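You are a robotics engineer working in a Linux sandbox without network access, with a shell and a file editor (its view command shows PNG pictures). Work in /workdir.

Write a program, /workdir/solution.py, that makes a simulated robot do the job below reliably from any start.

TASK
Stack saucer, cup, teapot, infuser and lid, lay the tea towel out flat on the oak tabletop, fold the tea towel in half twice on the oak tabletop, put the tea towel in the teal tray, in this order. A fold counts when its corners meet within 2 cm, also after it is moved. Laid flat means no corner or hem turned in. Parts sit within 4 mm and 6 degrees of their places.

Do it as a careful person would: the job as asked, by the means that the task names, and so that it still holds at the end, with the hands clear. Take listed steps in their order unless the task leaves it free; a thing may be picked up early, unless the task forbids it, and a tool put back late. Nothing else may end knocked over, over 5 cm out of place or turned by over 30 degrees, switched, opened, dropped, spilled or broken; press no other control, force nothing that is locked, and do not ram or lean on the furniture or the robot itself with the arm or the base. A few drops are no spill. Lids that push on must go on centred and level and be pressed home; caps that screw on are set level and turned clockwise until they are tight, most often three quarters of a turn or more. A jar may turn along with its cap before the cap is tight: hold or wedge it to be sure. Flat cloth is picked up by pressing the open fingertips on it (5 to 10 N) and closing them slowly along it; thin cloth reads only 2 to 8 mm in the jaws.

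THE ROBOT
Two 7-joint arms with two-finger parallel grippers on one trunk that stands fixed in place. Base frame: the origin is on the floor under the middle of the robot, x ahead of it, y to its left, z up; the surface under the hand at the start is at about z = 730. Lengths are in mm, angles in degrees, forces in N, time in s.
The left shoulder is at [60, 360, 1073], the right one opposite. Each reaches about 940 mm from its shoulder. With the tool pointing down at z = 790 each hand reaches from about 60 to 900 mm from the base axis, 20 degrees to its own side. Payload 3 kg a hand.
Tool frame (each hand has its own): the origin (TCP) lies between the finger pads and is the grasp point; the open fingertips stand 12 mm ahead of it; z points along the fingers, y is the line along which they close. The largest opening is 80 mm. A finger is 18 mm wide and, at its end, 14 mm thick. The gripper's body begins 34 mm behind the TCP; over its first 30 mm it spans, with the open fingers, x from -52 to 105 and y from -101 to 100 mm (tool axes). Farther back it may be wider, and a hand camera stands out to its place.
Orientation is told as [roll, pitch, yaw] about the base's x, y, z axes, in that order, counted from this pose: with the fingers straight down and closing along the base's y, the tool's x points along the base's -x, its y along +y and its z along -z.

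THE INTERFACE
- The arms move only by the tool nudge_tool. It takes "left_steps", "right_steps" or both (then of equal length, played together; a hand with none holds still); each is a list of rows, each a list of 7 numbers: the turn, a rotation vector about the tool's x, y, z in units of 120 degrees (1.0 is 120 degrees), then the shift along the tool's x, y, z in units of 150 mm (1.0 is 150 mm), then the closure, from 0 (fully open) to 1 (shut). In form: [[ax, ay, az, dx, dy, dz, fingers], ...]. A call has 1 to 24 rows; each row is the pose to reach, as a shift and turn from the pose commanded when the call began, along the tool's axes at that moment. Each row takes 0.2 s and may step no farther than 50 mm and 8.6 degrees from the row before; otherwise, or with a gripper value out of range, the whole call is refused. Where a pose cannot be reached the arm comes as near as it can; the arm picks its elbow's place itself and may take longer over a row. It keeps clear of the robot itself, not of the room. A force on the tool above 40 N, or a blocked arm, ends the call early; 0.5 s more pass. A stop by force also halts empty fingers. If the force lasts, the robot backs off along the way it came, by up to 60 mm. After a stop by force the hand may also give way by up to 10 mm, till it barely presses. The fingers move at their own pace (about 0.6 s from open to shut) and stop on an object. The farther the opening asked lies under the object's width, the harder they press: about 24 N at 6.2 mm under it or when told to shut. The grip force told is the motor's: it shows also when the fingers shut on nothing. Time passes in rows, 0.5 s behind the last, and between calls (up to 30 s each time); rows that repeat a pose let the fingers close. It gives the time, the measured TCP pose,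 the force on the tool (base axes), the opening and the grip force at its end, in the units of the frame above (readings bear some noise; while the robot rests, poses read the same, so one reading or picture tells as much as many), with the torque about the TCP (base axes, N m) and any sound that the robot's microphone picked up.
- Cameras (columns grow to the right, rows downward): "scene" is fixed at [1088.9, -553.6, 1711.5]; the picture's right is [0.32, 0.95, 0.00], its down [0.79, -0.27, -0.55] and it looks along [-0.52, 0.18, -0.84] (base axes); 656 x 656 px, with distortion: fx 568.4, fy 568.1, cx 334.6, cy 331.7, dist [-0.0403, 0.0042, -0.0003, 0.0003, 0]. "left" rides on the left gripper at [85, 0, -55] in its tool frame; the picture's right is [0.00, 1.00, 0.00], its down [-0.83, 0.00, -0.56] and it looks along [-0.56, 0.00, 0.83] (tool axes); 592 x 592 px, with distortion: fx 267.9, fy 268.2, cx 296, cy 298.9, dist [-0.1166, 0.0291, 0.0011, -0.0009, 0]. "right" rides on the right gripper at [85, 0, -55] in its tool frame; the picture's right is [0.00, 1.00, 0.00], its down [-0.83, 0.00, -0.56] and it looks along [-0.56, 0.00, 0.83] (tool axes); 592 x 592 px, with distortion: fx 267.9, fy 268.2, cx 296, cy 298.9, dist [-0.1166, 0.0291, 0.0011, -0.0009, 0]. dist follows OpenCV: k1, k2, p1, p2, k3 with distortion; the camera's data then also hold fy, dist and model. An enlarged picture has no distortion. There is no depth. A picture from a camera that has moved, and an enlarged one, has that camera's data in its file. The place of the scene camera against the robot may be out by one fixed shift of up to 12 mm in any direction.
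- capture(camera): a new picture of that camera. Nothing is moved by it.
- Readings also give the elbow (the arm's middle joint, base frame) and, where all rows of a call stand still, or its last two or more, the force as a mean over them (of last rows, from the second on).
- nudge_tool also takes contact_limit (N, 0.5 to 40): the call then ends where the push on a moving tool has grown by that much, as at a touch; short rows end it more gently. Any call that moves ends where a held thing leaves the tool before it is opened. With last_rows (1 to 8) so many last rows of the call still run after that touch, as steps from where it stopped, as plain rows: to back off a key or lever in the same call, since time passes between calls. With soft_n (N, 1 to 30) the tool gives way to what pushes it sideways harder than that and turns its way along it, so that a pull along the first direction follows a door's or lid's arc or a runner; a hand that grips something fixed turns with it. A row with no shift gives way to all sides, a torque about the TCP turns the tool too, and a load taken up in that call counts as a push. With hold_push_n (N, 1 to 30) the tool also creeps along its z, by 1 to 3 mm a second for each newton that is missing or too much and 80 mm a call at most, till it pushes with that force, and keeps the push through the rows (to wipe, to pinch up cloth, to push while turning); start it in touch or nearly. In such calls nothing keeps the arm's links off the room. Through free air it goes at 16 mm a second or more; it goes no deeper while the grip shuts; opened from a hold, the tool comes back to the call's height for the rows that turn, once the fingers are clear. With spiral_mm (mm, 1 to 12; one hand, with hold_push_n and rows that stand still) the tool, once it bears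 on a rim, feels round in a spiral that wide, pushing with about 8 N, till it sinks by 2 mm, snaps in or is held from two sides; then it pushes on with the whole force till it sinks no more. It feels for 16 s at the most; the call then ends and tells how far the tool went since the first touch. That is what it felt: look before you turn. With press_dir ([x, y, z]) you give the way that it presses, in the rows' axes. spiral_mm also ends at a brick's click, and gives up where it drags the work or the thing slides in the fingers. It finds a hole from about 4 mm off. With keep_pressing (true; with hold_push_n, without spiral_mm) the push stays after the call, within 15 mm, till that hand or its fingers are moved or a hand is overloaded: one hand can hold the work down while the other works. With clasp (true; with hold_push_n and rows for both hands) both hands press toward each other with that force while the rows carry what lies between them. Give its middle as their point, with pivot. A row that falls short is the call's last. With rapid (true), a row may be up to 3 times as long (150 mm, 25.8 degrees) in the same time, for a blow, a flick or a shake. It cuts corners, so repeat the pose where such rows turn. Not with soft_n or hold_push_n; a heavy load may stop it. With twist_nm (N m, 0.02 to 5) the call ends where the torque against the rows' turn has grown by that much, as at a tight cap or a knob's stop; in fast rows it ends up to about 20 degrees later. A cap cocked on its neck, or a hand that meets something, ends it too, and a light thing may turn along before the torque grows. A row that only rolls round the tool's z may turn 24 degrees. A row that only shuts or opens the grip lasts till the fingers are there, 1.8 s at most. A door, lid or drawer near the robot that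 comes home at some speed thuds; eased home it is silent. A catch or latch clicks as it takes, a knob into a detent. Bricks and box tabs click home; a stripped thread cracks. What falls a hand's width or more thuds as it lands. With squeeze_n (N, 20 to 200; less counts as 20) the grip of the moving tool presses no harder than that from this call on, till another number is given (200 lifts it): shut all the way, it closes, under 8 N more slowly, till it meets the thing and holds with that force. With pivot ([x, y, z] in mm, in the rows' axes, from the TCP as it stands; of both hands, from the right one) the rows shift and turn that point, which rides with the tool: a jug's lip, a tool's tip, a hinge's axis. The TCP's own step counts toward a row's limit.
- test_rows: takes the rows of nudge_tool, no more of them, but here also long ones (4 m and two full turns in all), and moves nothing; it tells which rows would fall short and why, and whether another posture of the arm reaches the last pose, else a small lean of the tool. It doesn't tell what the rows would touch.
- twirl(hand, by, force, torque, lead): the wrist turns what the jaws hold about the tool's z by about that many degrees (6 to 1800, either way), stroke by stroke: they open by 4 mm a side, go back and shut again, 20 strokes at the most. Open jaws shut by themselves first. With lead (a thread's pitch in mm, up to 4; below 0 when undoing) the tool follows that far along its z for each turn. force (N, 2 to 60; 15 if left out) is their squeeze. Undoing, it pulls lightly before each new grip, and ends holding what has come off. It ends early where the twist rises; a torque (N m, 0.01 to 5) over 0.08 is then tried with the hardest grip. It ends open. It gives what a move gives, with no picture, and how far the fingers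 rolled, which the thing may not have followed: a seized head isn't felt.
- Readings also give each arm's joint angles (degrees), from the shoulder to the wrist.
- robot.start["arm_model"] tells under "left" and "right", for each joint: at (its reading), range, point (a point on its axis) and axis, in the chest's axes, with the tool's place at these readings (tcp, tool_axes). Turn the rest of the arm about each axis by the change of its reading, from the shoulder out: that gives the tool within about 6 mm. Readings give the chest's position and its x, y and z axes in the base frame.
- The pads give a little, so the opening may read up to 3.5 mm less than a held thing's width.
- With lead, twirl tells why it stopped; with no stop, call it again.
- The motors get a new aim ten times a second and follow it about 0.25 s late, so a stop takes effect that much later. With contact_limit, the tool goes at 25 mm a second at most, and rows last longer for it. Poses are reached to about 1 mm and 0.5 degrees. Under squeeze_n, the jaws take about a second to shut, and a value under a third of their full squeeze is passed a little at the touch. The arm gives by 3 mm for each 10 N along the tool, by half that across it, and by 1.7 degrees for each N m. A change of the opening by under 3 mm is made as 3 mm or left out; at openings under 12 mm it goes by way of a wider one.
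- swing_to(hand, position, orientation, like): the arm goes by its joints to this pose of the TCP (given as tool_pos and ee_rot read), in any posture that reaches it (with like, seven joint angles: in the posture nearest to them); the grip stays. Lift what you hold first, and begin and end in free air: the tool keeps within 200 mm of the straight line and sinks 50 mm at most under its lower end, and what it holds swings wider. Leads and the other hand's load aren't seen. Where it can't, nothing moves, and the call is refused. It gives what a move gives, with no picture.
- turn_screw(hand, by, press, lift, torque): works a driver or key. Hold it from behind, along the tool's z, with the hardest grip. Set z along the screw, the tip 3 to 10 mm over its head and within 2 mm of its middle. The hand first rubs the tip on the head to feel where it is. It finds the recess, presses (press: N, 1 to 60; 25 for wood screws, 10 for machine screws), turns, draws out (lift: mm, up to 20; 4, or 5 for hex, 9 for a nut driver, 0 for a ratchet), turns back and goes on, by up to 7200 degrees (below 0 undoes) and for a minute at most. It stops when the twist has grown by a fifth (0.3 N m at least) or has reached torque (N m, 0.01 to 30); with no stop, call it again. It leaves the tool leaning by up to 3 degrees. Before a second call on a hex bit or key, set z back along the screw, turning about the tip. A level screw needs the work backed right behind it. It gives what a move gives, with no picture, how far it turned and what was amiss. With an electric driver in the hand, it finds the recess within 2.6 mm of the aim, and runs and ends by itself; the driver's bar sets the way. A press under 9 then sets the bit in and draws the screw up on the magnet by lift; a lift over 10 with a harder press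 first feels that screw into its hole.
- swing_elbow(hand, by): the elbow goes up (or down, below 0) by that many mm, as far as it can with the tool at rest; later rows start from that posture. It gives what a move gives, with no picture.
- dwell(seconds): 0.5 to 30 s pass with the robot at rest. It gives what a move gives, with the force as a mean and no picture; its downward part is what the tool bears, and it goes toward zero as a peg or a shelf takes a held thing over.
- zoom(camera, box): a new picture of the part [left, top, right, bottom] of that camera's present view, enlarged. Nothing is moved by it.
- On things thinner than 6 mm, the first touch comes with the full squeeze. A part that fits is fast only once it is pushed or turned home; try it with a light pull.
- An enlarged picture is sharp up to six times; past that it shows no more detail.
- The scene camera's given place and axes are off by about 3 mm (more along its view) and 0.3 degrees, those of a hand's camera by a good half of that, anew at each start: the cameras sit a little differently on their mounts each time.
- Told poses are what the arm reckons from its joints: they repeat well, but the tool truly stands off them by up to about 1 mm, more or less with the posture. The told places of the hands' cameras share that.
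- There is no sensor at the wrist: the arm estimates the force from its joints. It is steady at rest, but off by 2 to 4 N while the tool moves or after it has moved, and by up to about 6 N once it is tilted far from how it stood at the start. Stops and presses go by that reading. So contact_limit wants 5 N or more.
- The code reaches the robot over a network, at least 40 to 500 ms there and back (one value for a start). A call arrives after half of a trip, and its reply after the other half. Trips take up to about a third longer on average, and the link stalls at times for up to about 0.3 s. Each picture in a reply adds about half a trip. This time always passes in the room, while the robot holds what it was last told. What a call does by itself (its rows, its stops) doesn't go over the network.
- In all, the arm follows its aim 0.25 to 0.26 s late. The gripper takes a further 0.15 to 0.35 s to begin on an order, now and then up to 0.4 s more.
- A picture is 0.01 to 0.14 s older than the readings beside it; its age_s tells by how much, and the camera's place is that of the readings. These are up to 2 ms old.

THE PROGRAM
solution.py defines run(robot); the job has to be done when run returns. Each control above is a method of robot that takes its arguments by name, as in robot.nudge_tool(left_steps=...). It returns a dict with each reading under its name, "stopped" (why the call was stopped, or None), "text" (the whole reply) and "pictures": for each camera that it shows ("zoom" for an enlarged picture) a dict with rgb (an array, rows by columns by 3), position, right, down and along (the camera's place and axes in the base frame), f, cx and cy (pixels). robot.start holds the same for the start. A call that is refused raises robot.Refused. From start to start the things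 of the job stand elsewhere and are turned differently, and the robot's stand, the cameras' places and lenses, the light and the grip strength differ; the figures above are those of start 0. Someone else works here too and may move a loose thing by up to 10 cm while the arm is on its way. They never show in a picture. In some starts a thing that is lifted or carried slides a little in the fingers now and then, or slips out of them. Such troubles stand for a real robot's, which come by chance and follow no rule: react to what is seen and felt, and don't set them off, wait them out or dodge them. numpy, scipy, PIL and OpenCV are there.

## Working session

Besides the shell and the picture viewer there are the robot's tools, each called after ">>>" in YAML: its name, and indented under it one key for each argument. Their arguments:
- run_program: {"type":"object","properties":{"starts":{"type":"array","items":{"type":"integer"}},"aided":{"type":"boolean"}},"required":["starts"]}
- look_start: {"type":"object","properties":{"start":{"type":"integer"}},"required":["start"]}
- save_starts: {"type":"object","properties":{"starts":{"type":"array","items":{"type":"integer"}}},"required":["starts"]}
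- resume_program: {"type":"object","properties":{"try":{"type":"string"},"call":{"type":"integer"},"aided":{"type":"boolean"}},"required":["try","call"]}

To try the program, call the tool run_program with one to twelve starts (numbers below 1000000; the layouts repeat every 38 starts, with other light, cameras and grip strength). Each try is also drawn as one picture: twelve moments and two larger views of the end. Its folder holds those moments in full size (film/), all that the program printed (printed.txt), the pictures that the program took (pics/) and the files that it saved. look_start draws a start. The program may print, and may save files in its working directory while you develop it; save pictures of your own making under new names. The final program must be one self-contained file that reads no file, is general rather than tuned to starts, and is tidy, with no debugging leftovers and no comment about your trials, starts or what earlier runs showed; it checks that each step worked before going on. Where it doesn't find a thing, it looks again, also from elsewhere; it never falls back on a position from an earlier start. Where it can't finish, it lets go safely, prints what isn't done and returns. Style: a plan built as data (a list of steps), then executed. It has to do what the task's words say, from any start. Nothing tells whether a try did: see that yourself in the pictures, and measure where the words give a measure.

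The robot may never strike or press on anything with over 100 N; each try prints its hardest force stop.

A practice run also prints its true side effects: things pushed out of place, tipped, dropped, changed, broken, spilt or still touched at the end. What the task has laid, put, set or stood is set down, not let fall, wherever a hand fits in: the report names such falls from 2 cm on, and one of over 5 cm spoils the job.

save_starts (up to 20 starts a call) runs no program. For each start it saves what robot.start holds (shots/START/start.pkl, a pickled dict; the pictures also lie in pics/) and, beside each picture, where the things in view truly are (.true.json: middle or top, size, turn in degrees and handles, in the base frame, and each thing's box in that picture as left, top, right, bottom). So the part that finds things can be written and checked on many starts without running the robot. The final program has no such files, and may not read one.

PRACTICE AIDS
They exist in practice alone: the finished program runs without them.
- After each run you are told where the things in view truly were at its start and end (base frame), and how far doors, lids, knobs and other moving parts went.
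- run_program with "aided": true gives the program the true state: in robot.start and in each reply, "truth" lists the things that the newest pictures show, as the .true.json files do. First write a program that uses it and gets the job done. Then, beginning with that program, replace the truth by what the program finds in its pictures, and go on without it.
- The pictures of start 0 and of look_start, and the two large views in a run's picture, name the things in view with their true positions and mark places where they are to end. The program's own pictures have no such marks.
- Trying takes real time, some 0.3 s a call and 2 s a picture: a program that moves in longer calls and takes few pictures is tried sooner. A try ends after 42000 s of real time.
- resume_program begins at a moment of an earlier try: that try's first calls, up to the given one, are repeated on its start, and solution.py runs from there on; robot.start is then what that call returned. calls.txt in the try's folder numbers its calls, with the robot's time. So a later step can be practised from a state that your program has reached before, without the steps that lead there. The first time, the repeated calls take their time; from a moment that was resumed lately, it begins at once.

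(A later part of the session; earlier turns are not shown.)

View /workdir/view/m0.png

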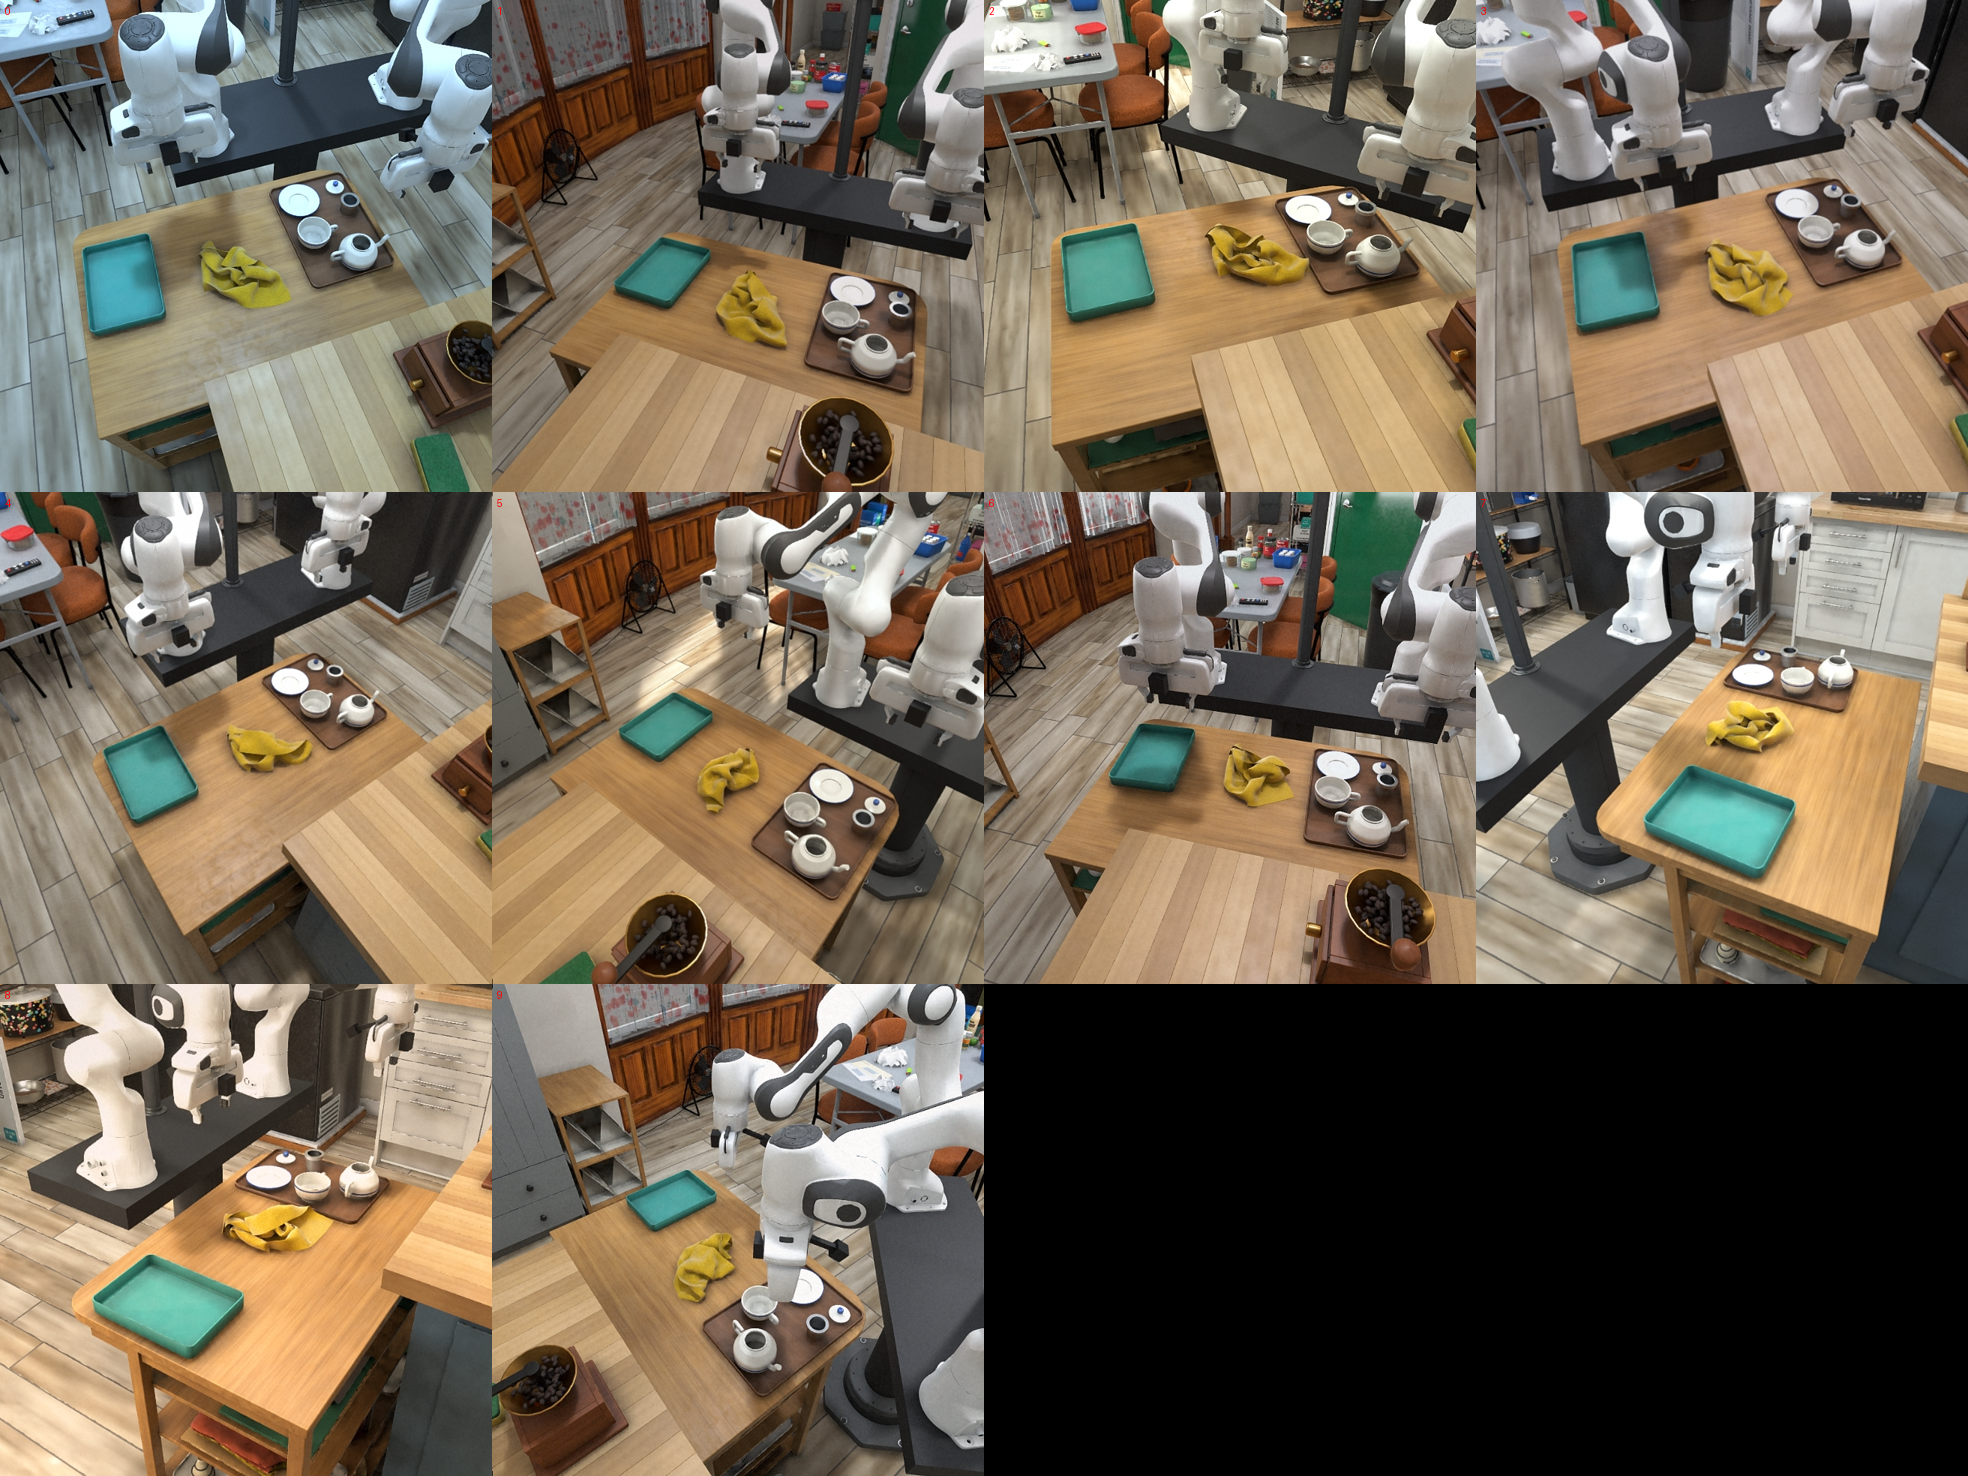

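View /workdir/view/m2.png

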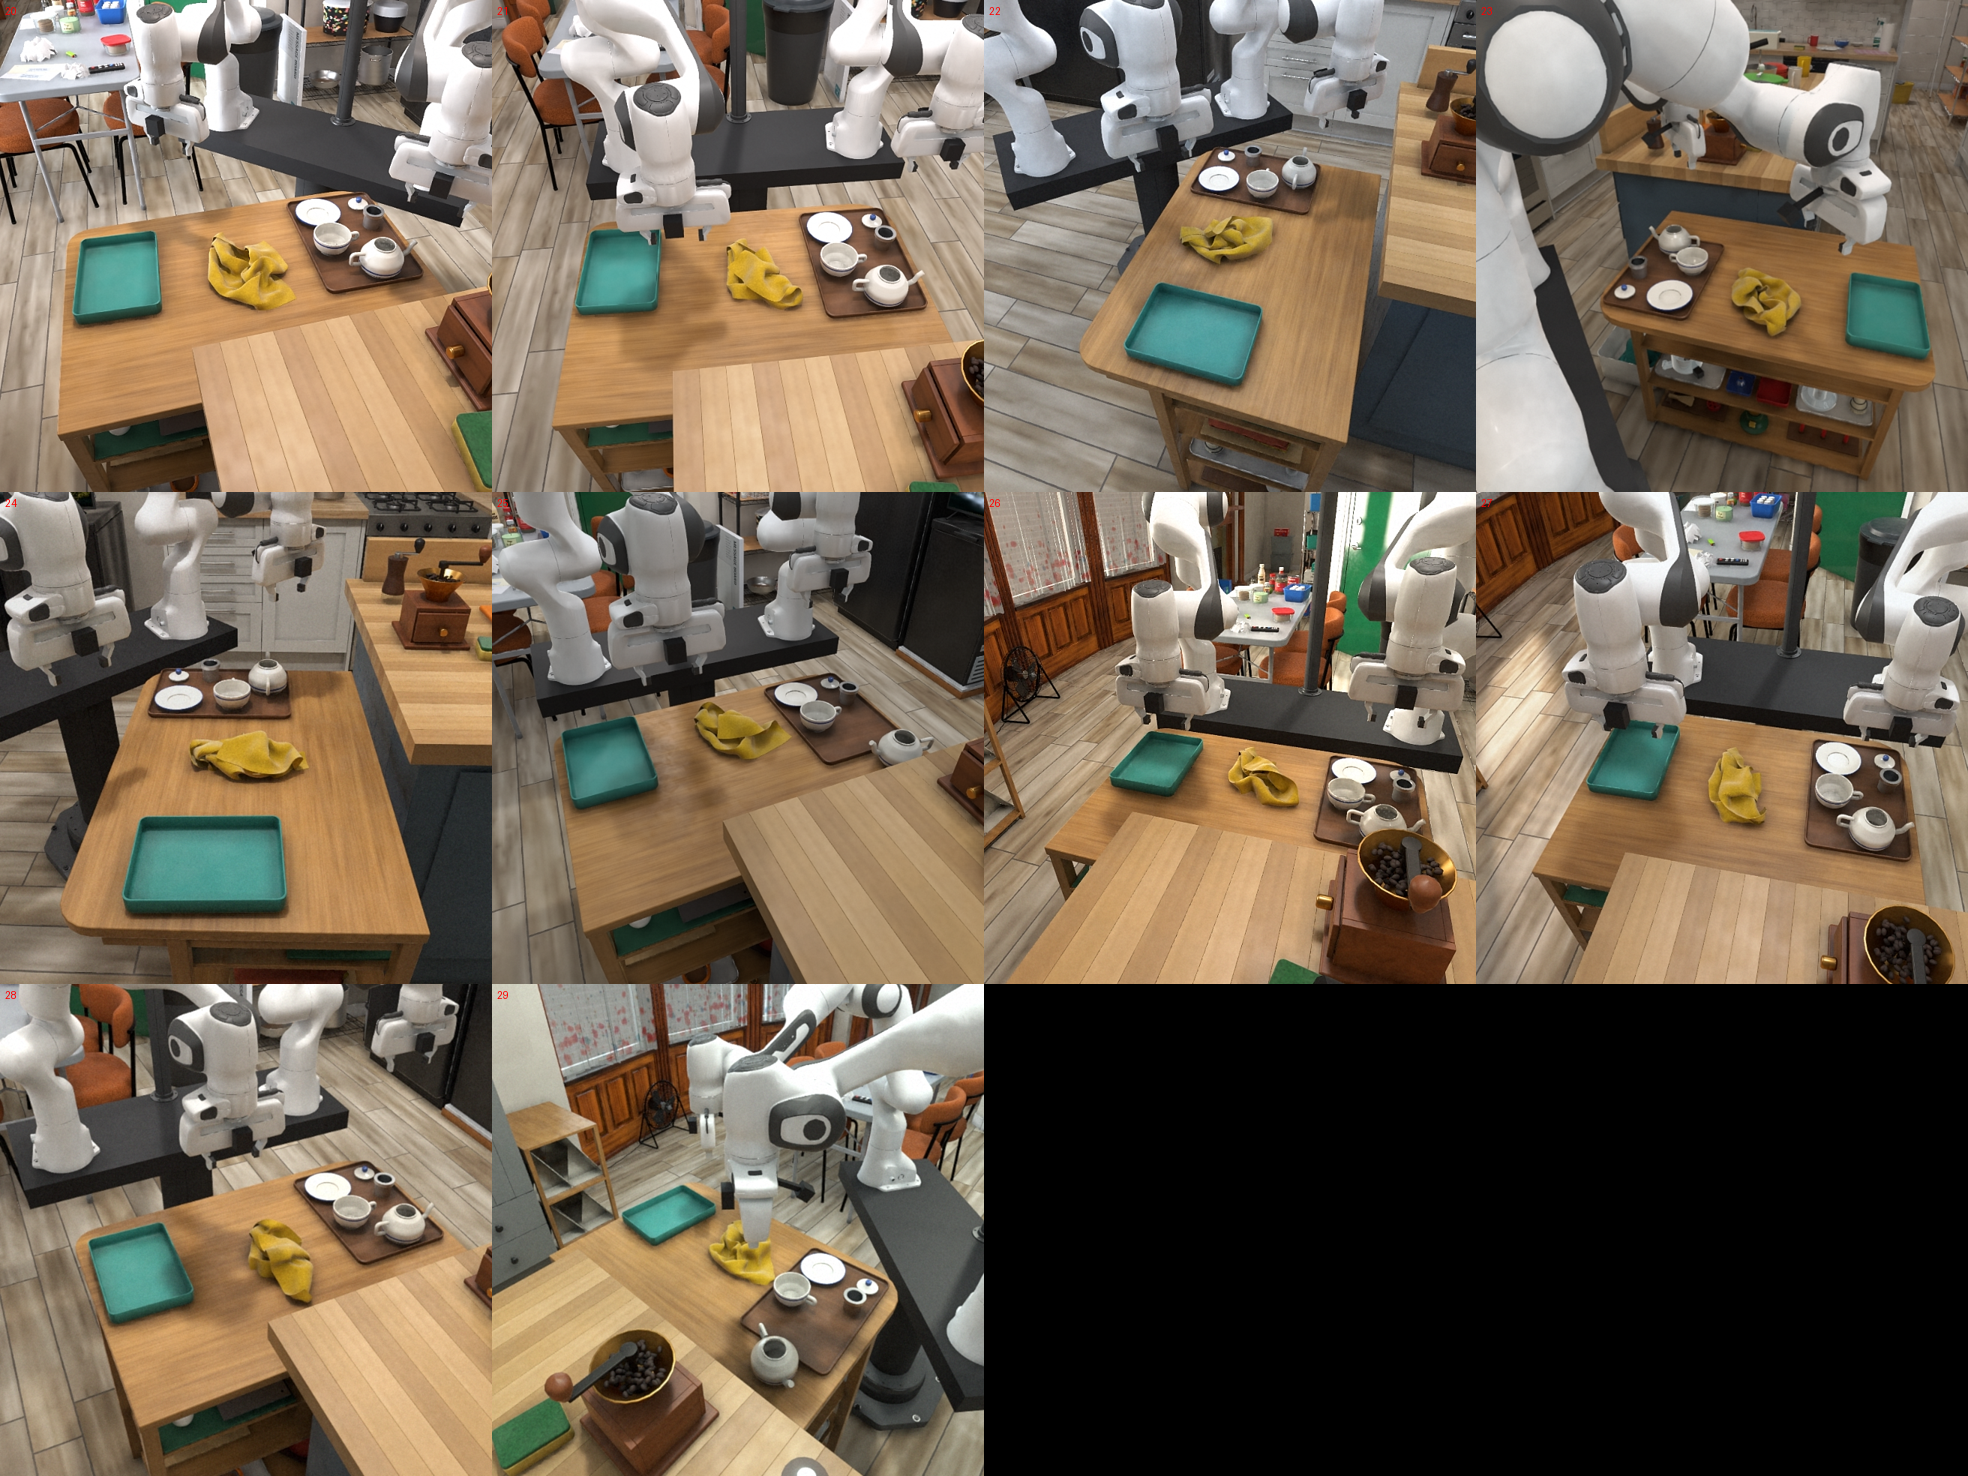

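```bash
cd /workdir; cat > dev/summ2.py <<'E'
import json,pickle,numpy as np
from PIL import Image, ImageDraw
names=set()
for s in range(38):
    T={}
    for c in ['scene','left','right']:
        for t in json.load(open(f'shots/{s}/pics/000_{c}.true.json'))['things']: T[t['name']]=t
    names|=set(T)
    if s in (15,25,29,32,36): print(s,T['little teapot'])
    if s in (2,10,18): print(s,list(T), T.get('basket'))
    if s in (9,): print(T['tea towel'])
print(names)
im=Image.new('RGB',(3*592,2*592))
for i,s in enumerate((15,25,29,32,36,9)):
    p=Image.fromarray(pickle.load(open(f'shots/{s}/start.pkl','rb'))['pictures']['left']['rgb'])
    im.paste(p,((i%3)*592,(i//3)*592))
im.save('view/a.png')
E
python3 dev/summ2.py
```

```text
2 ['blue-rimmed saucer', 'wide teacup', 'little teapot', 'tea infuser', 'teapot lid', 'tea towel', 'oak tabletop', 'basket', 'coffee mill drawer', 'coffee mill', 'wooden tea tray', 'sponge'] {'name': 'basket', 'top': [783.0, -198.0, 734.0], 'size': [176.0, 244.0], 'yaw': -43.0}
{'name': 'tea towel', 'centre': [660.0, 25.0, 748.0], 'corners': [[619.0, -82.0, 735.0], [731.0, -17.0, 748.0], [709.0, 150.0, 731.0], [640.0, 138.0, 748.0]], 'top_z': 781.0, 'own_corners': [[592.0, -4.0, 736.0], [619.0, -82.0, 735.0], [700.0, -25.0, 761.0], [654.0, 120.0, 731.0]], 'lies_open': 0.24, 'box': [358, 183, 545, 316]}
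10 ['blue-rimmed saucer', 'wide teacup', 'little teapot', 'tea infuser', 'teapot lid', 'tea towel', 'oak tabletop', 'basket', 'wooden tea tray', 'coffee mill', 'coffee mill drawer'] {'name': 'basket', 'top': [824.0, -87.0, 734.0], 'size': [176.0, 244.0], 'yaw': -44.0}
15 {'name': 'little teapot', 'centre': [740.0, 212.0, 769.0], 'size': [168.0, 100.0, 72.0], 'yaw': 54.0, 'tilt': 4, 'foot_top_z': [726.0, 811.0], 'box': [530, 318, 597, 384]}
18 ['blue-rimmed saucer', 'wide teacup', 'little teapot', 'tea infuser', 'teapot lid', 'tea towel', 'oak tabletop', 'basket', 'wooden tea tray', 'coffee mill', 'pepper mill', 'coffee mill drawer'] {'name': 'basket', 'top': [851.0, -217.0, 734.0], 'size': [176.0, 244.0], 'yaw': -45.0}
25 {'name': 'little teapot', 'centre': [752.0, 277.0, 769.0], 'size': [168.0, 100.0, 72.0], 'yaw': 78.0, 'tilt': 4, 'foot_top_z': [728.0, 810.0], 'box': [567, 262, 597, 319]}
29 {'name': 'little teapot', 'centre': [538.0, 390.0, 769.0], 'size': [168.0, 100.0, 72.0], 'yaw': -74.0, 'tilt': 4, 'foot_top_z': [726.0, 811.0]}
32 {'name': 'little teapot', 'centre': [544.0, 5.0, 771.0], 'size': [168.0, 100.0, 72.0], 'yaw': 4.0, 'tilt': 1, 'foot_top_z': [734.0, 808.0], 'box': [582, 257, 597, 321]}
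36 {'name': 'little teapot', 'centre': [567.0, 369.0, 769.0], 'size': [168.0, 100.0, 72.0], 'yaw': 173.0, 'tilt': 4, 'foot_top_z': [726.0, 812.0]}
{'coffee mill', 'lock cover', 'pepper mill crank', 'lock case', 'cover board', 'tea towel', 'basket', 'teapot lid', 'coffee mill crank', 'tea infuser', 'wooden tea tray', 'oak tabletop', 'sponge', 'pepper mill', 'wide teacup', 'blue-rimmed saucer', 'teal tray', 'coffee mill drawer', 'porcelain door knob', 'little teapot'}
```

View /workdir/view/a.png

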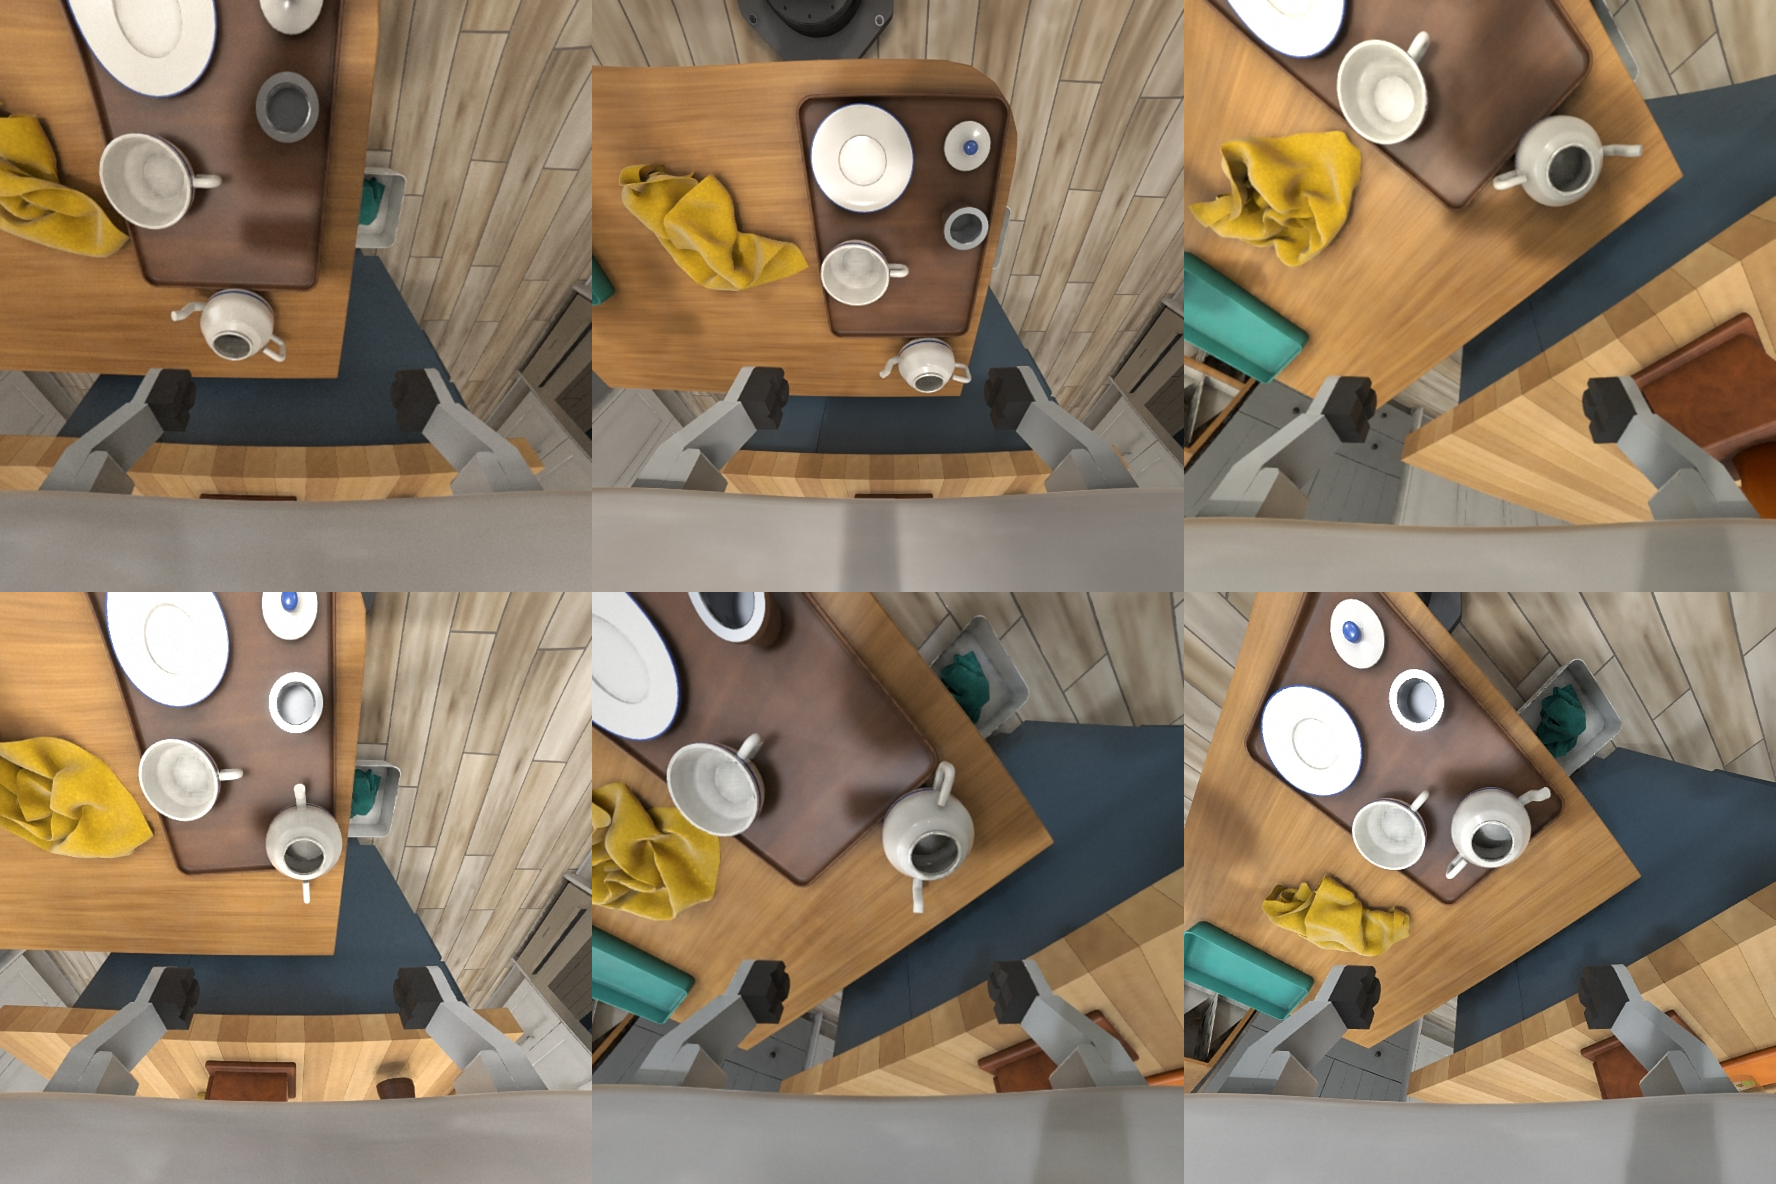

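```bash
cd /workdir; cat > dev/lib0.py <<'E'
import numpy as np, time, pickle, os, sys
import cv2
from scipy.spatial.transform import Rotation as Rot
R0 = np.diag([-1.0, 1.0, -1.0])
def rpy2R(rpy): return Rot.from_euler('xyz', rpy, degrees=True).as_matrix() @ R0
def R2rpy(R): return Rot.from_matrix(R @ R0).as_euler('xyz', degrees=True)
def down(yaw, pitch=0.0, roll=0.0): return rpy2R([roll, pitch, yaw])
class Bot:
    def __init__(s, robot):
        s.r = robot; s.last = robot.start; s.grip = {h: 1-robot.start[h+'_width']/80 if robot.start[h+'_width']>9 else 1.0 for h in ('left','right')}
        s.truth = robot.start.get('truth')
    def note(s, rep):
        if 'left_tool_pos' in rep: s.last = rep
        if rep.get('truth'): s.truth = rep['truth']
        return rep
    def pose(s, h): return np.array(s.last[h+'_tool_pos'], float), rpy2R(s.last[h+'_ee_rot'])
    def thing(s, name):
        T = s.truth['things'] if isinstance(s.truth, dict) else s.truth
        for t in T:
            if t['name'] == name: return t
    def rows(s, h, pts, step=40, astep=8):
        p0, Ra = s.pose(h); out = []; p, R, g = p0, Ra, s.grip[h]
        for w in pts:
            q = p if w[0] is None else np.array(w[0], float); Q = R if w[1] is None else w[1]; gg = w[2] if len(w) > 2 and w[2] is not None else g
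            rv = Rot.from_matrix(R.T @ Q).as_rotvec()
            n = max(1, int(np.ceil(max(np.linalg.norm(q-p)/step, np.degrees(np.linalg.norm(rv))/astep))), w[3] if len(w) > 3 else 1)
            for i in range(1, n+1):
                out.append((p+(q-p)*i/n, R @ Rot.from_rotvec(rv*i/n).as_matrix(), g+(gg-g)*i/n))
            p, R, g = q, Q, gg
        return out
    def enc(s, p0, Ra, ch):
        return [[float(x) for x in list(np.degrees(Rot.from_matrix(Ra.T @ R).as_rotvec())/120)+list(Ra.T @ (p-p0)/150)+[min(1,max(0,g))]] for p, R, g in ch]
    def go(s, h, pts, step=40, astep=8, **kw):
        out = s.rows(h, pts, step, astep); p0, Ra = s.pose(h)
        for k in range(0, len(out), 20):
            ch = out[k:k+20]
            t=time.time()
            rep = s.note(s.r.nudge_tool(**{h+'_steps': s.enc(p0, Ra, ch)}, **kw))
            s.grip[h] = ch[-1][2]
            print(h, 'rows', len(ch), 'aim', np.round(ch[-1][0],1), 'got', rep[h+'_tool_pos'], rep[h+'_ee_rot'], 'F', rep[h+'_wrist_force'], 'w', rep[h+'_width'], rep[h+'_finger_force'], 't', rep['time_s'], 'real %.1f' % (time.time()-t), rep['stopped'] or '')
            if rep['stopped']: break
            p0, Ra = ch[-1][0], ch[-1][1]
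        return rep
    def cap(s, c): return s.note(s.r.capture(camera=c))['pictures'][c]
def cam_pose(target, dist, R):
    along = R @ np.array([-0.56, 0, 0.83]); along /= np.linalg.norm(along)
    return np.array(target, float) - along*dist - R @ np.array([85, 0, -55.])
def project(pic, P):
    P = np.atleast_2d(P) - pic['position']; z = P @ pic['along']; x = P @ pic['right']/z; y = P @ pic['down']/z
    if pic.get('dist') is not None:
        k1,k2,p1,p2,k3 = pic['dist']; r2 = x*x+y*y; k = 1+k1*r2+k2*r2*r2+k3*r2**3
        x, y = x*k+2*p1*x*y+p2*(r2+2*x*x), y*k+p1*(r2+2*y*y)+2*p2*x*y
    return np.stack([pic['f']*x+pic['cx'], pic.get('fy', pic['f'])*y+pic['cy']], -1)
E
cat > dev/p1.py <<'E'
def run(robot):
    b = Bot(robot)
    print(os.getcwd(), os.path.exists('/workdir/dev/lib0.py'), sys.version)
    print([m for m in dir(robot) if not m.startswith('_')])
    print(robot.start.get('truth'))
    for name in ['little teapot', 'wide teacup', 'blue-rimmed saucer', 'tea infuser', 'teapot lid']:
        c = np.array(b.thing(name)['centre']) if b.thing(name) else None
        if name == 'little teapot': T = {n: np.array(b.thing(n)['centre']) for n in ['little teapot', 'wide teacup', 'blue-rimmed saucer', 'tea infuser', 'teapot lid']}
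        c = T[name]
        R = down(0)
        p = cam_pose(c, 230, R)
        rep = b.go('left', [(p, R)])
        print(list(rep['pictures']))
        t=time.time()
        pic = b.cap('left'); print('cap', time.time()-t)
        u, v = project(pic, c)[0]
        r = 105 if 'teapot' in name and 'lid' not in name else 85 if name[0] in 'wb' else 50
        z = robot.zoom(camera='left', box=[int(u-r), int(v-r), int(u+r), int(v+r)])
    print(rep['text'])
    print(z['text'], {k: v for k, v in z['pictures']['zoom'].items() if k != 'rgb'}, z['pictures']['zoom']['rgb'].shape)
    pic = b.cap('scene')
    for name, c in T.items():
        u, v = project(pic, c)[0]; r = 55
        robot.zoom(camera='scene', box=[int(u-r), int(v-r), int(u+r), int(v+r)])
    c = np.array(b.thing('tea towel')['centre'])
    R = down(0, 25)
    b.go('right', [(cam_pose(c, 300, R), R)])
    b.cap('right')
    robot.zoom(camera='right', box=[150,150,450,450])
    print(robot.test_rows(right_steps=[[0,0,0,-4,0,0,0]])['text'])
E
cat dev/lib0.py dev/p1.py > solution.py
```

```text
(no output)
```

>>> run_program:
  starts: [3]
  aided: true

```text
start 3: the program ran to its end; ended at 14 s after 25 calls; force stops 0; side effects: none; picture: runs/003_start3/film.png
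truly, at the start (base frame, mm): blue-rimmed saucer middle [435.0, 180.0, 741.0], turned -90.0 degrees; wide teacup middle [570.0, 180.0, 759.0], turned 90.0 degrees; little teapot middle [658.0, 257.0, 770.0], turned -90.0 degrees; tea infuser middle [505.0, 303.0, 758.0], turned -90.0 degrees; teapot lid middle [418.0, 303.0, 748.0], turned -90.0 degrees; tea towel middle [617.0, -49.0, 748.0], its own corners [[552.0, -31.0, 731.0], [529.0, -118.0, 742.0], [539.0, -50.0, 770.0], [708.0, 47.0, 731.0]], 29% lying open; oak tabletop top [611.0, -50.0, 730.0], turned -90.0 degrees; basket top [537.0, -345.0, 734.0], turned -93.0 degrees; teal tray middle [537.0, -345.0, 747.0], turned -93.0 degrees; wooden tea tray middle [540.0, 228.0, 737.0], turned -90.0 degrees
truly, at the end (base frame, mm): blue-rimmed saucer middle [435.0, 180.0, 741.0], turned -90.0 degrees; wide teacup middle [570.0, 180.0, 759.0], turned 90.0 degrees; little teapot middle [658.0, 257.0, 770.0], turned -90.0 degrees; tea infuser middle [505.0, 303.0, 758.0], turned -90.0 degrees; teapot lid middle [418.0, 303.0, 748.0], turned -90.0 degrees; tea towel middle [617.0, -49.0, 748.0], its own corners [[552.0, -31.0, 731.0], [529.0, -118.0, 742.0], [539.0, -50.0, 770.0], [708.0, 47.0, 731.0]], 29% lying open; oak tabletop top [611.0, -50.0, 730.0], turned -90.0 degrees; basket top [537.0, -345.0, 734.0], turned -93.0 degrees; wooden tea tray middle [540.0, 228.0, 737.0], turned -90.0 degrees; teal tray middle [537.0, -345.0, 747.0], turned -93.0 degrees; lock cover middle [830.0, -228.0, 623.0], turned -90.0 degrees
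truly, parts that move: coffee mill drawer slides from 0 (shut) to 70 (open) mm: -0 at the start, -0 to -0 on the way, -0 at the end
0.0, 730.0], 'size': [820.0, 552.0], 'yaw': -90.0}, {'name': 'basket', 'top': [537.0, -345.0, 734.0], 'size': [176.0, 244.0], 'yaw': -93.0}, {'name': 'teal tray', 'centre': [537.0, -345.0, 747.0], 'size': [182.0, 250.0, 35.0], 'yaw': -93.0, 'tilt': 0, 'foot_top_z': [730.0, 765.0]}, {'name': 'wooden tea tray', 'centre': [540.0, 228.0, 737.0], 'size': [240.0, 350.0, 14.0], 'yaw': -90.0, 'tilt': 0, 'foot_top_z': [730.0, 744.0]}]
left rows 4 aim [614.4 257.  905.7] got [614.3, 256.9, 906.5] [0.0, 0.2, 0.1] F [-1.6, 2.7, 0.1] w 79.9 0.1 t 1.5 real 2.8 
[]
cap 1.820737600326538
left rows 3 aim [526.4 180.  894.7] got [526.5, 180.5, 893.5] [0.1, -0.2, -0.1] F [-0.1, 1.1, 0.2] w 79.9 0.0 t 3.3 real 2.5 
[]
cap 1.5118937492370605
left rows 4 aim [391.4 180.  876.7] got [391.5, 179.8, 877.0] [-0.1, -0.3, -0.2] F [-0.5, 0.4, 1.2] w 79.9 0.0 t 5.3 real 3.1 
[]
cap 2.463954210281372
left rows 4 aim [461.4 303.  893.7] got [460.9, 303.4, 893.7] [-0.2, 0.0, 0.2] F [-1.3, 0.6, 1.0] w 79.9 0.0 t 7.2 real 3.2 
[]
cap 1.7037098407745361
left rows 3 aim [374.4 303.  883.7] got [373.9, 302.8, 883.5] [0.0, 0.1, 0.2] F [1.1, 1.0, -0.2] w 79.9 0.0 t 9.1 real 3.4 
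[]
cap 1.7611966133117676
time_s: 9.1
left_tool_pos: [373.9, 302.8, 883.5]
left_ee_rot: [0.0, 0.1, 0.2]
left_wrist_force: [1.1, 1.0, -0.2]
left_wrist_torque: [-0.16, 0.13, 0.02]
left_width: 79.9
left_finger_force: 0.0
left_joint angles: [8.8, -16.6, 1.9, 170.6, 1.4, 26.2, 9.6]
left_elbow: [48.0, 359.1, 1399.1]
right_tool_pos: [507.7, -186.1, 982.4]
right_ee_rot: [0.0, 0.0, 0.0]
right_wrist_force: [0.8, 0.9, 0.2]
right_wrist_torque: [-0.14, 0.08, -0.08]
right_width: 79.9
right_finger_force: 0.0
right_joint angles: [16.2, -4.6, 5.0, 138.2, 0.5, 46.3, 20.8]
right_elbow: [113.0, -336.7, 1395.0]
left joints allow a turn about the tool's z of: [260.0, -150.0]
chest position: [0.0, 0.1, 1072.9]
chest axes: [[1.0, 0.0, -0.0001], [0.0, 1.0, 0.0], [0.0001, 0.0, 1.0]]
5.87 times; it has an f, cx and cy of its own {'position': array([290.1, 301.5, 939.1]), 'right': array([-0.0036,  1.    , -0.0023]), 'down': array([0.8309, 0.0043, 0.5565]), 'along': array([ 5.565e-01,  2.000e-04, -8.309e-01]), 'f': 1572.7, 'cx': 289.6, 'cy': 301.4, 'age_s': 0.039} (592, 592, 3)
right rows 5 aim [623.8 -49.  958.5] got [623.6, -48.6, 959.0] [0.0, 24.9, 0.0] F [0.1, 0.7, 0.2] w 79.9 0.1 t 12.8 real 4.1 
right hand would fall short: row 1 (row 1: the arm is stretched; short by 508.0 mm and 0.0 degrees; no clear posture reaches the last pose from here)
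```

```bash
cd /workdir; ls runs/003_start3 runs/003_start3/pics; head -c 600 runs/003_start3/printed.txt; cat runs/003_start3/calls.txt | head -8; cat > dev/mont.py <<'E'
import sys
from PIL import Image, ImageDraw
out, cols, size = sys.argv[1], int(sys.argv[2]), int(sys.argv[3]); fs = sys.argv[4:]
rows = (len(fs)+cols-1)//cols
im = Image.new('RGB', (cols*size, rows*size))
for i, f in enumerate(fs):
    p = Image.open(f).convert('RGB'); k = size/max(p.size); p = p.resize((int(p.size[0]*k), int(p.size[1]*k)), Image.LANCZOS)
    ImageDraw.Draw(p).text((3, 3), f.split('/')[-1], fill='red')
    im.paste(p, ((i % cols)*size, (i//cols)*size))
im.save(out)
E
python3 dev/mont.py view/a.png 4 480 runs/003_start3/pics/*zoom*.png
```

```text
runs/003_start3:
calls.txt
film
film.png
pics
printed.txt
solution.py

runs/003_start3/pics:
000_left.json
000_left.png
000_right.json
000_right.png
000_scene.json
000_scene.png
002_left.json
002_left.png
003_zoom.json
003_zoom.png
005_left.json
005_left.png
006_zoom.json
006_zoom.png
009_left.json
009_left.png
010_zoom.json
010_zoom.png
012_left.json
012_left.png
013_zoom.json
013_zoom.png
015_left.json
015_left.png
016_zoom.json
016_zoom.png
017_scene.json
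017_scene.png
018_zoom.json
018_zoom.png
019_zoom.json
019_zoom.png
020_zoom.json
020_zoom.png
021_zoom.json
021_zoom.png
022_zoom.json
022_zoom.png
024_right.json
024_right.png
025_zoom.json
025_zoom.png
/workdir/runs/003_start3 True 3.13.15 (main, Aug  5 2026, 12:25:43) [GCC 15.3.0]
['Refused', 'start']
[{'name': 'blue-rimmed saucer', 'centre': [435.0, 180.0, 741.0], 'size': [120.0, 117.0, 15.0], 'yaw': -90.0, 'tilt': 0, 'foot_top_z': [734.0, 749.0]}, {'name': 'wide teacup', 'centre': [570.0, 180.0, 759.0], 'size': [118.0, 90.0, 50.0], 'yaw': 90.0, 'tilt': 0, 'foot_top_z': [734.0, 784.0]}, {'name': 'little teapot', 'centre': [658.0, 257.0, 770.0], 'size': [168.0, 100.0, 72.0], 'yaw': -90.0, 'tilt': 0, 'foot_top_z': [734.0, 806.0]}, {'name': 'tea infuser', 'centre': [505.0, 303.0, 758.0], 'siz1 1.5 s nudge_tool
2 1.6 s capture
3 1.9 s zoom
4 3.3 s nudge_tool
5 3.4 s capture
6 3.7 s zoom
7 5.3 s nudge_tool
8 5.4 s capture
```

View /workdir/view/a.png

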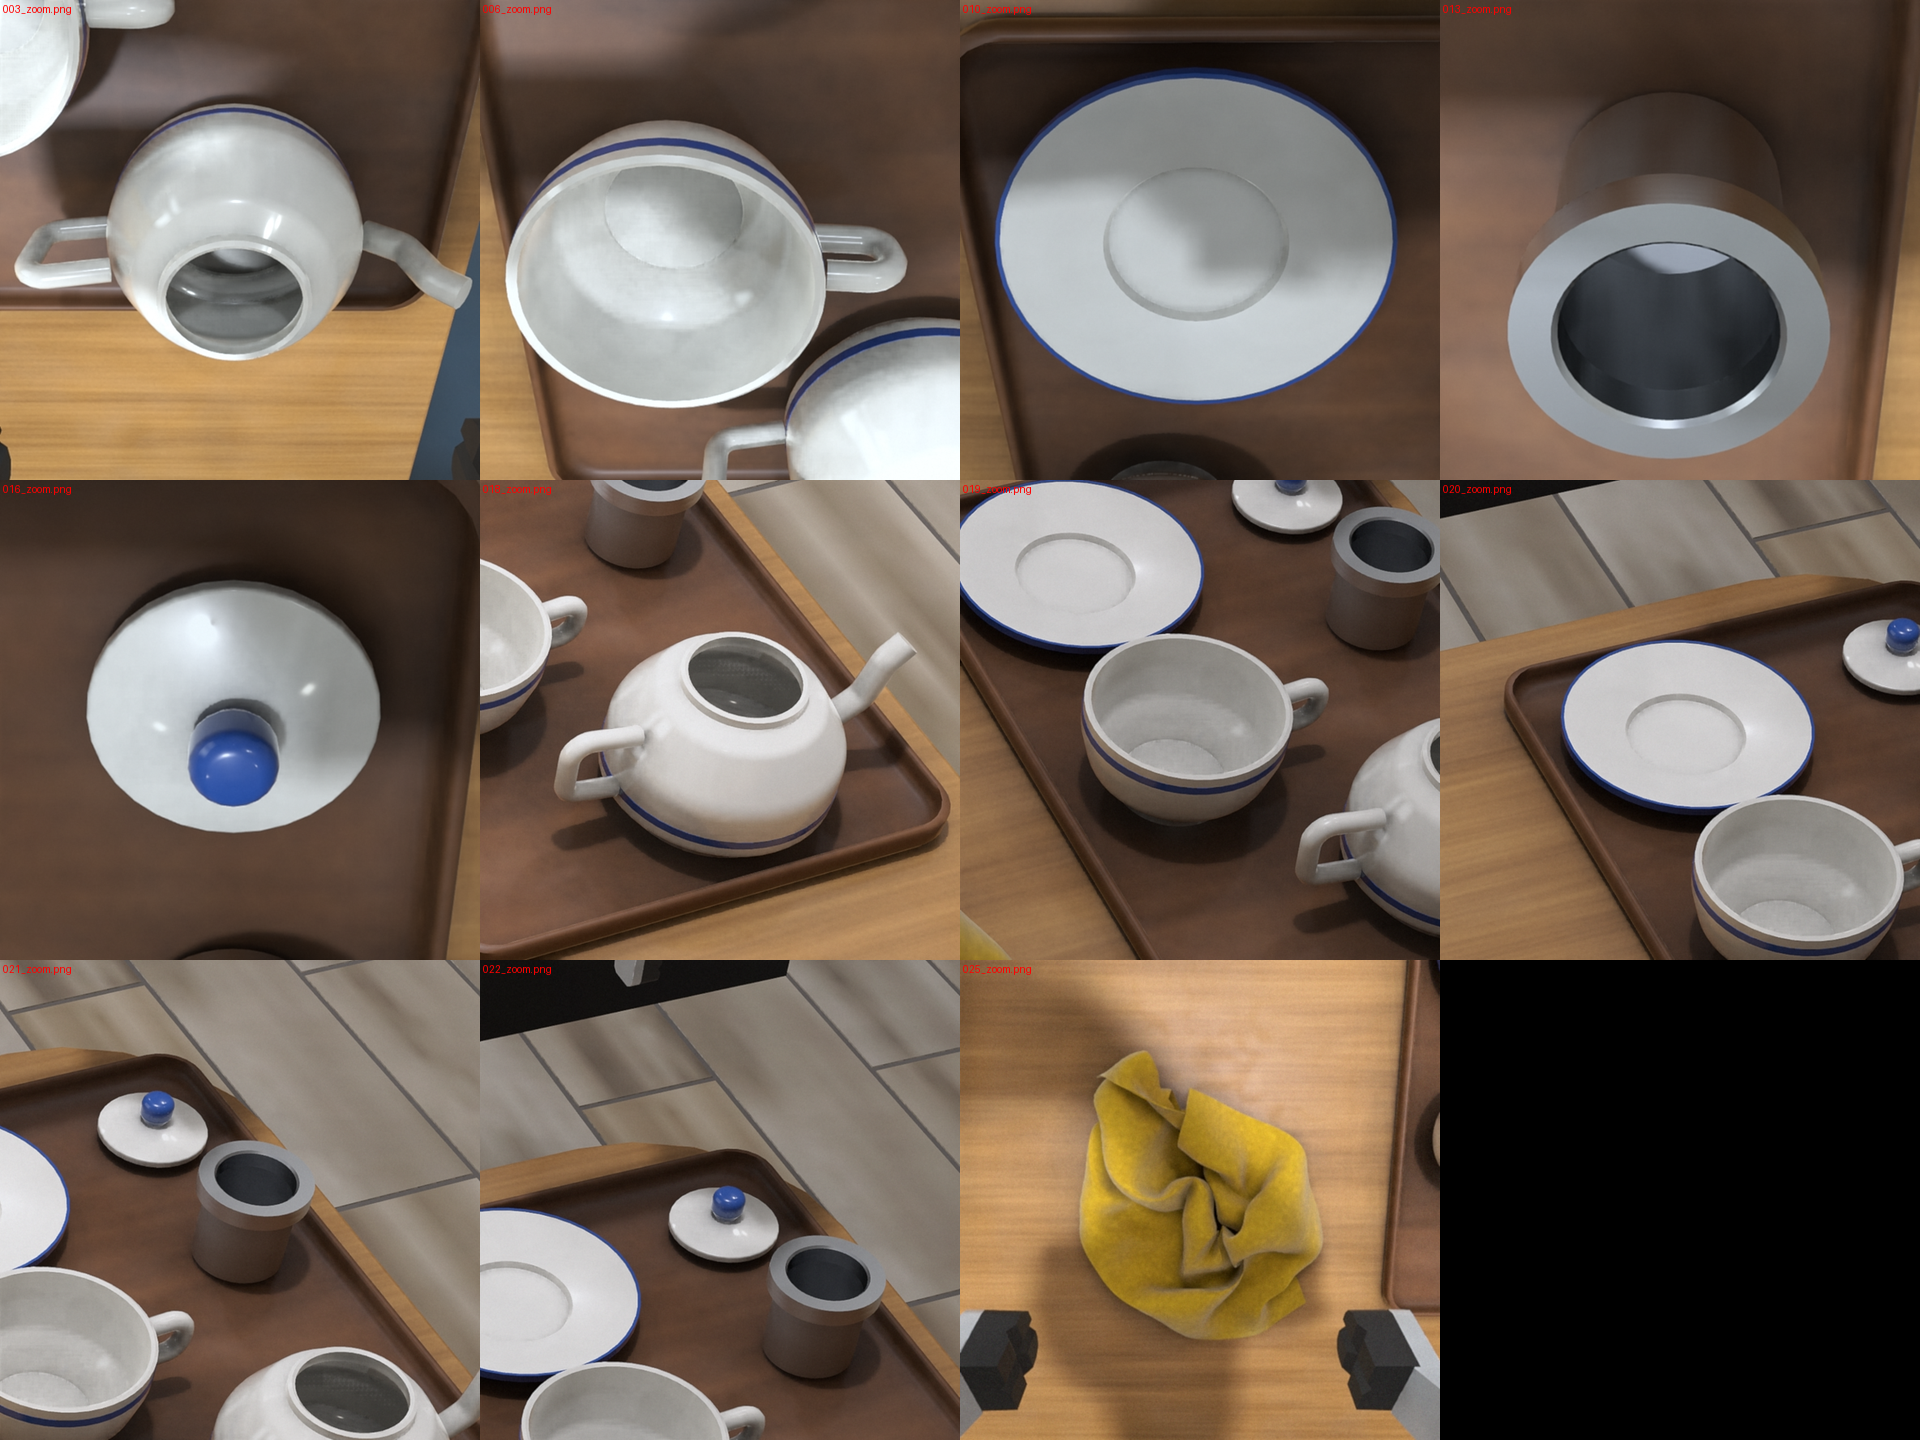

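```bash
cd /workdir; which gcc g++ cc clang tcc; pip list 2>/dev/null | head -40; cat > dev/p2.py <<'E'
def tw(b):
    t = b.thing('tea towel'); print('   towel', t['own_corners'], t['lies_open'], t['top_z']); return np.array(t['own_corners'])
def run(robot):
    b = Bot(robot)
    C = tw(b); c = C[3]; m = np.array(b.thing('tea towel')['centre'])
    d = (m-c)[:2]; d /= np.linalg.norm(d)
    yaw = np.degrees(np.arctan2(d[1], d[0]))-90
    yaw = (yaw+90) % 180-90
    print('yaw', yaw)
    R = down(yaw)
    g = c+np.r_[d*22, 0]
    b.go('left', [([450, 380, 1050], down(0))])
    b.go('right', [([g[0], g[1], 850], R, 0.5), ([g[0], g[1], 756], R, 0.5)])
    b.cap('right')
    b.go('right', [([g[0], g[1], 735], R, 0.5)], step=4, contact_limit=6)
    rep = b.go('right', [(None, None, 0.5, 3), (None, None, 1.0, 10), (None, None, 1.0, 2)], hold_push_n=7)
    print(rep['text'])
    b.cap('right'); tw(b)
    b.go('right', [([g[0], g[1], 800], R)], step=20)
    b.cap('right'); tw(b)
    b.go('right', [([600, -50, 1000], R), ([550, -50, 1230], R)], step=30)
    robot.dwell(seconds=1)
    b.cap('scene'); b.cap('right'); tw(b)
E
cat dev/lib0.py dev/p2.py > solution.py
```

```text
which: no gcc in (/usr/local/sbin:/usr/local/bin:/usr/sbin:/usr/bin:/sbin:/bin)
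which: no g++ in (/usr/local/sbin:/usr/local/bin:/usr/sbin:/usr/bin:/sbin:/bin)
which: no cc in (/usr/local/sbin:/usr/local/bin:/usr/sbin:/usr/bin:/sbin:/bin)
which: no clang in (/usr/local/sbin:/usr/local/bin:/usr/sbin:/usr/bin:/sbin:/bin)
which: no tcc in (/usr/local/sbin:/usr/local/bin:/usr/sbin:/usr/bin:/sbin:/bin)
```

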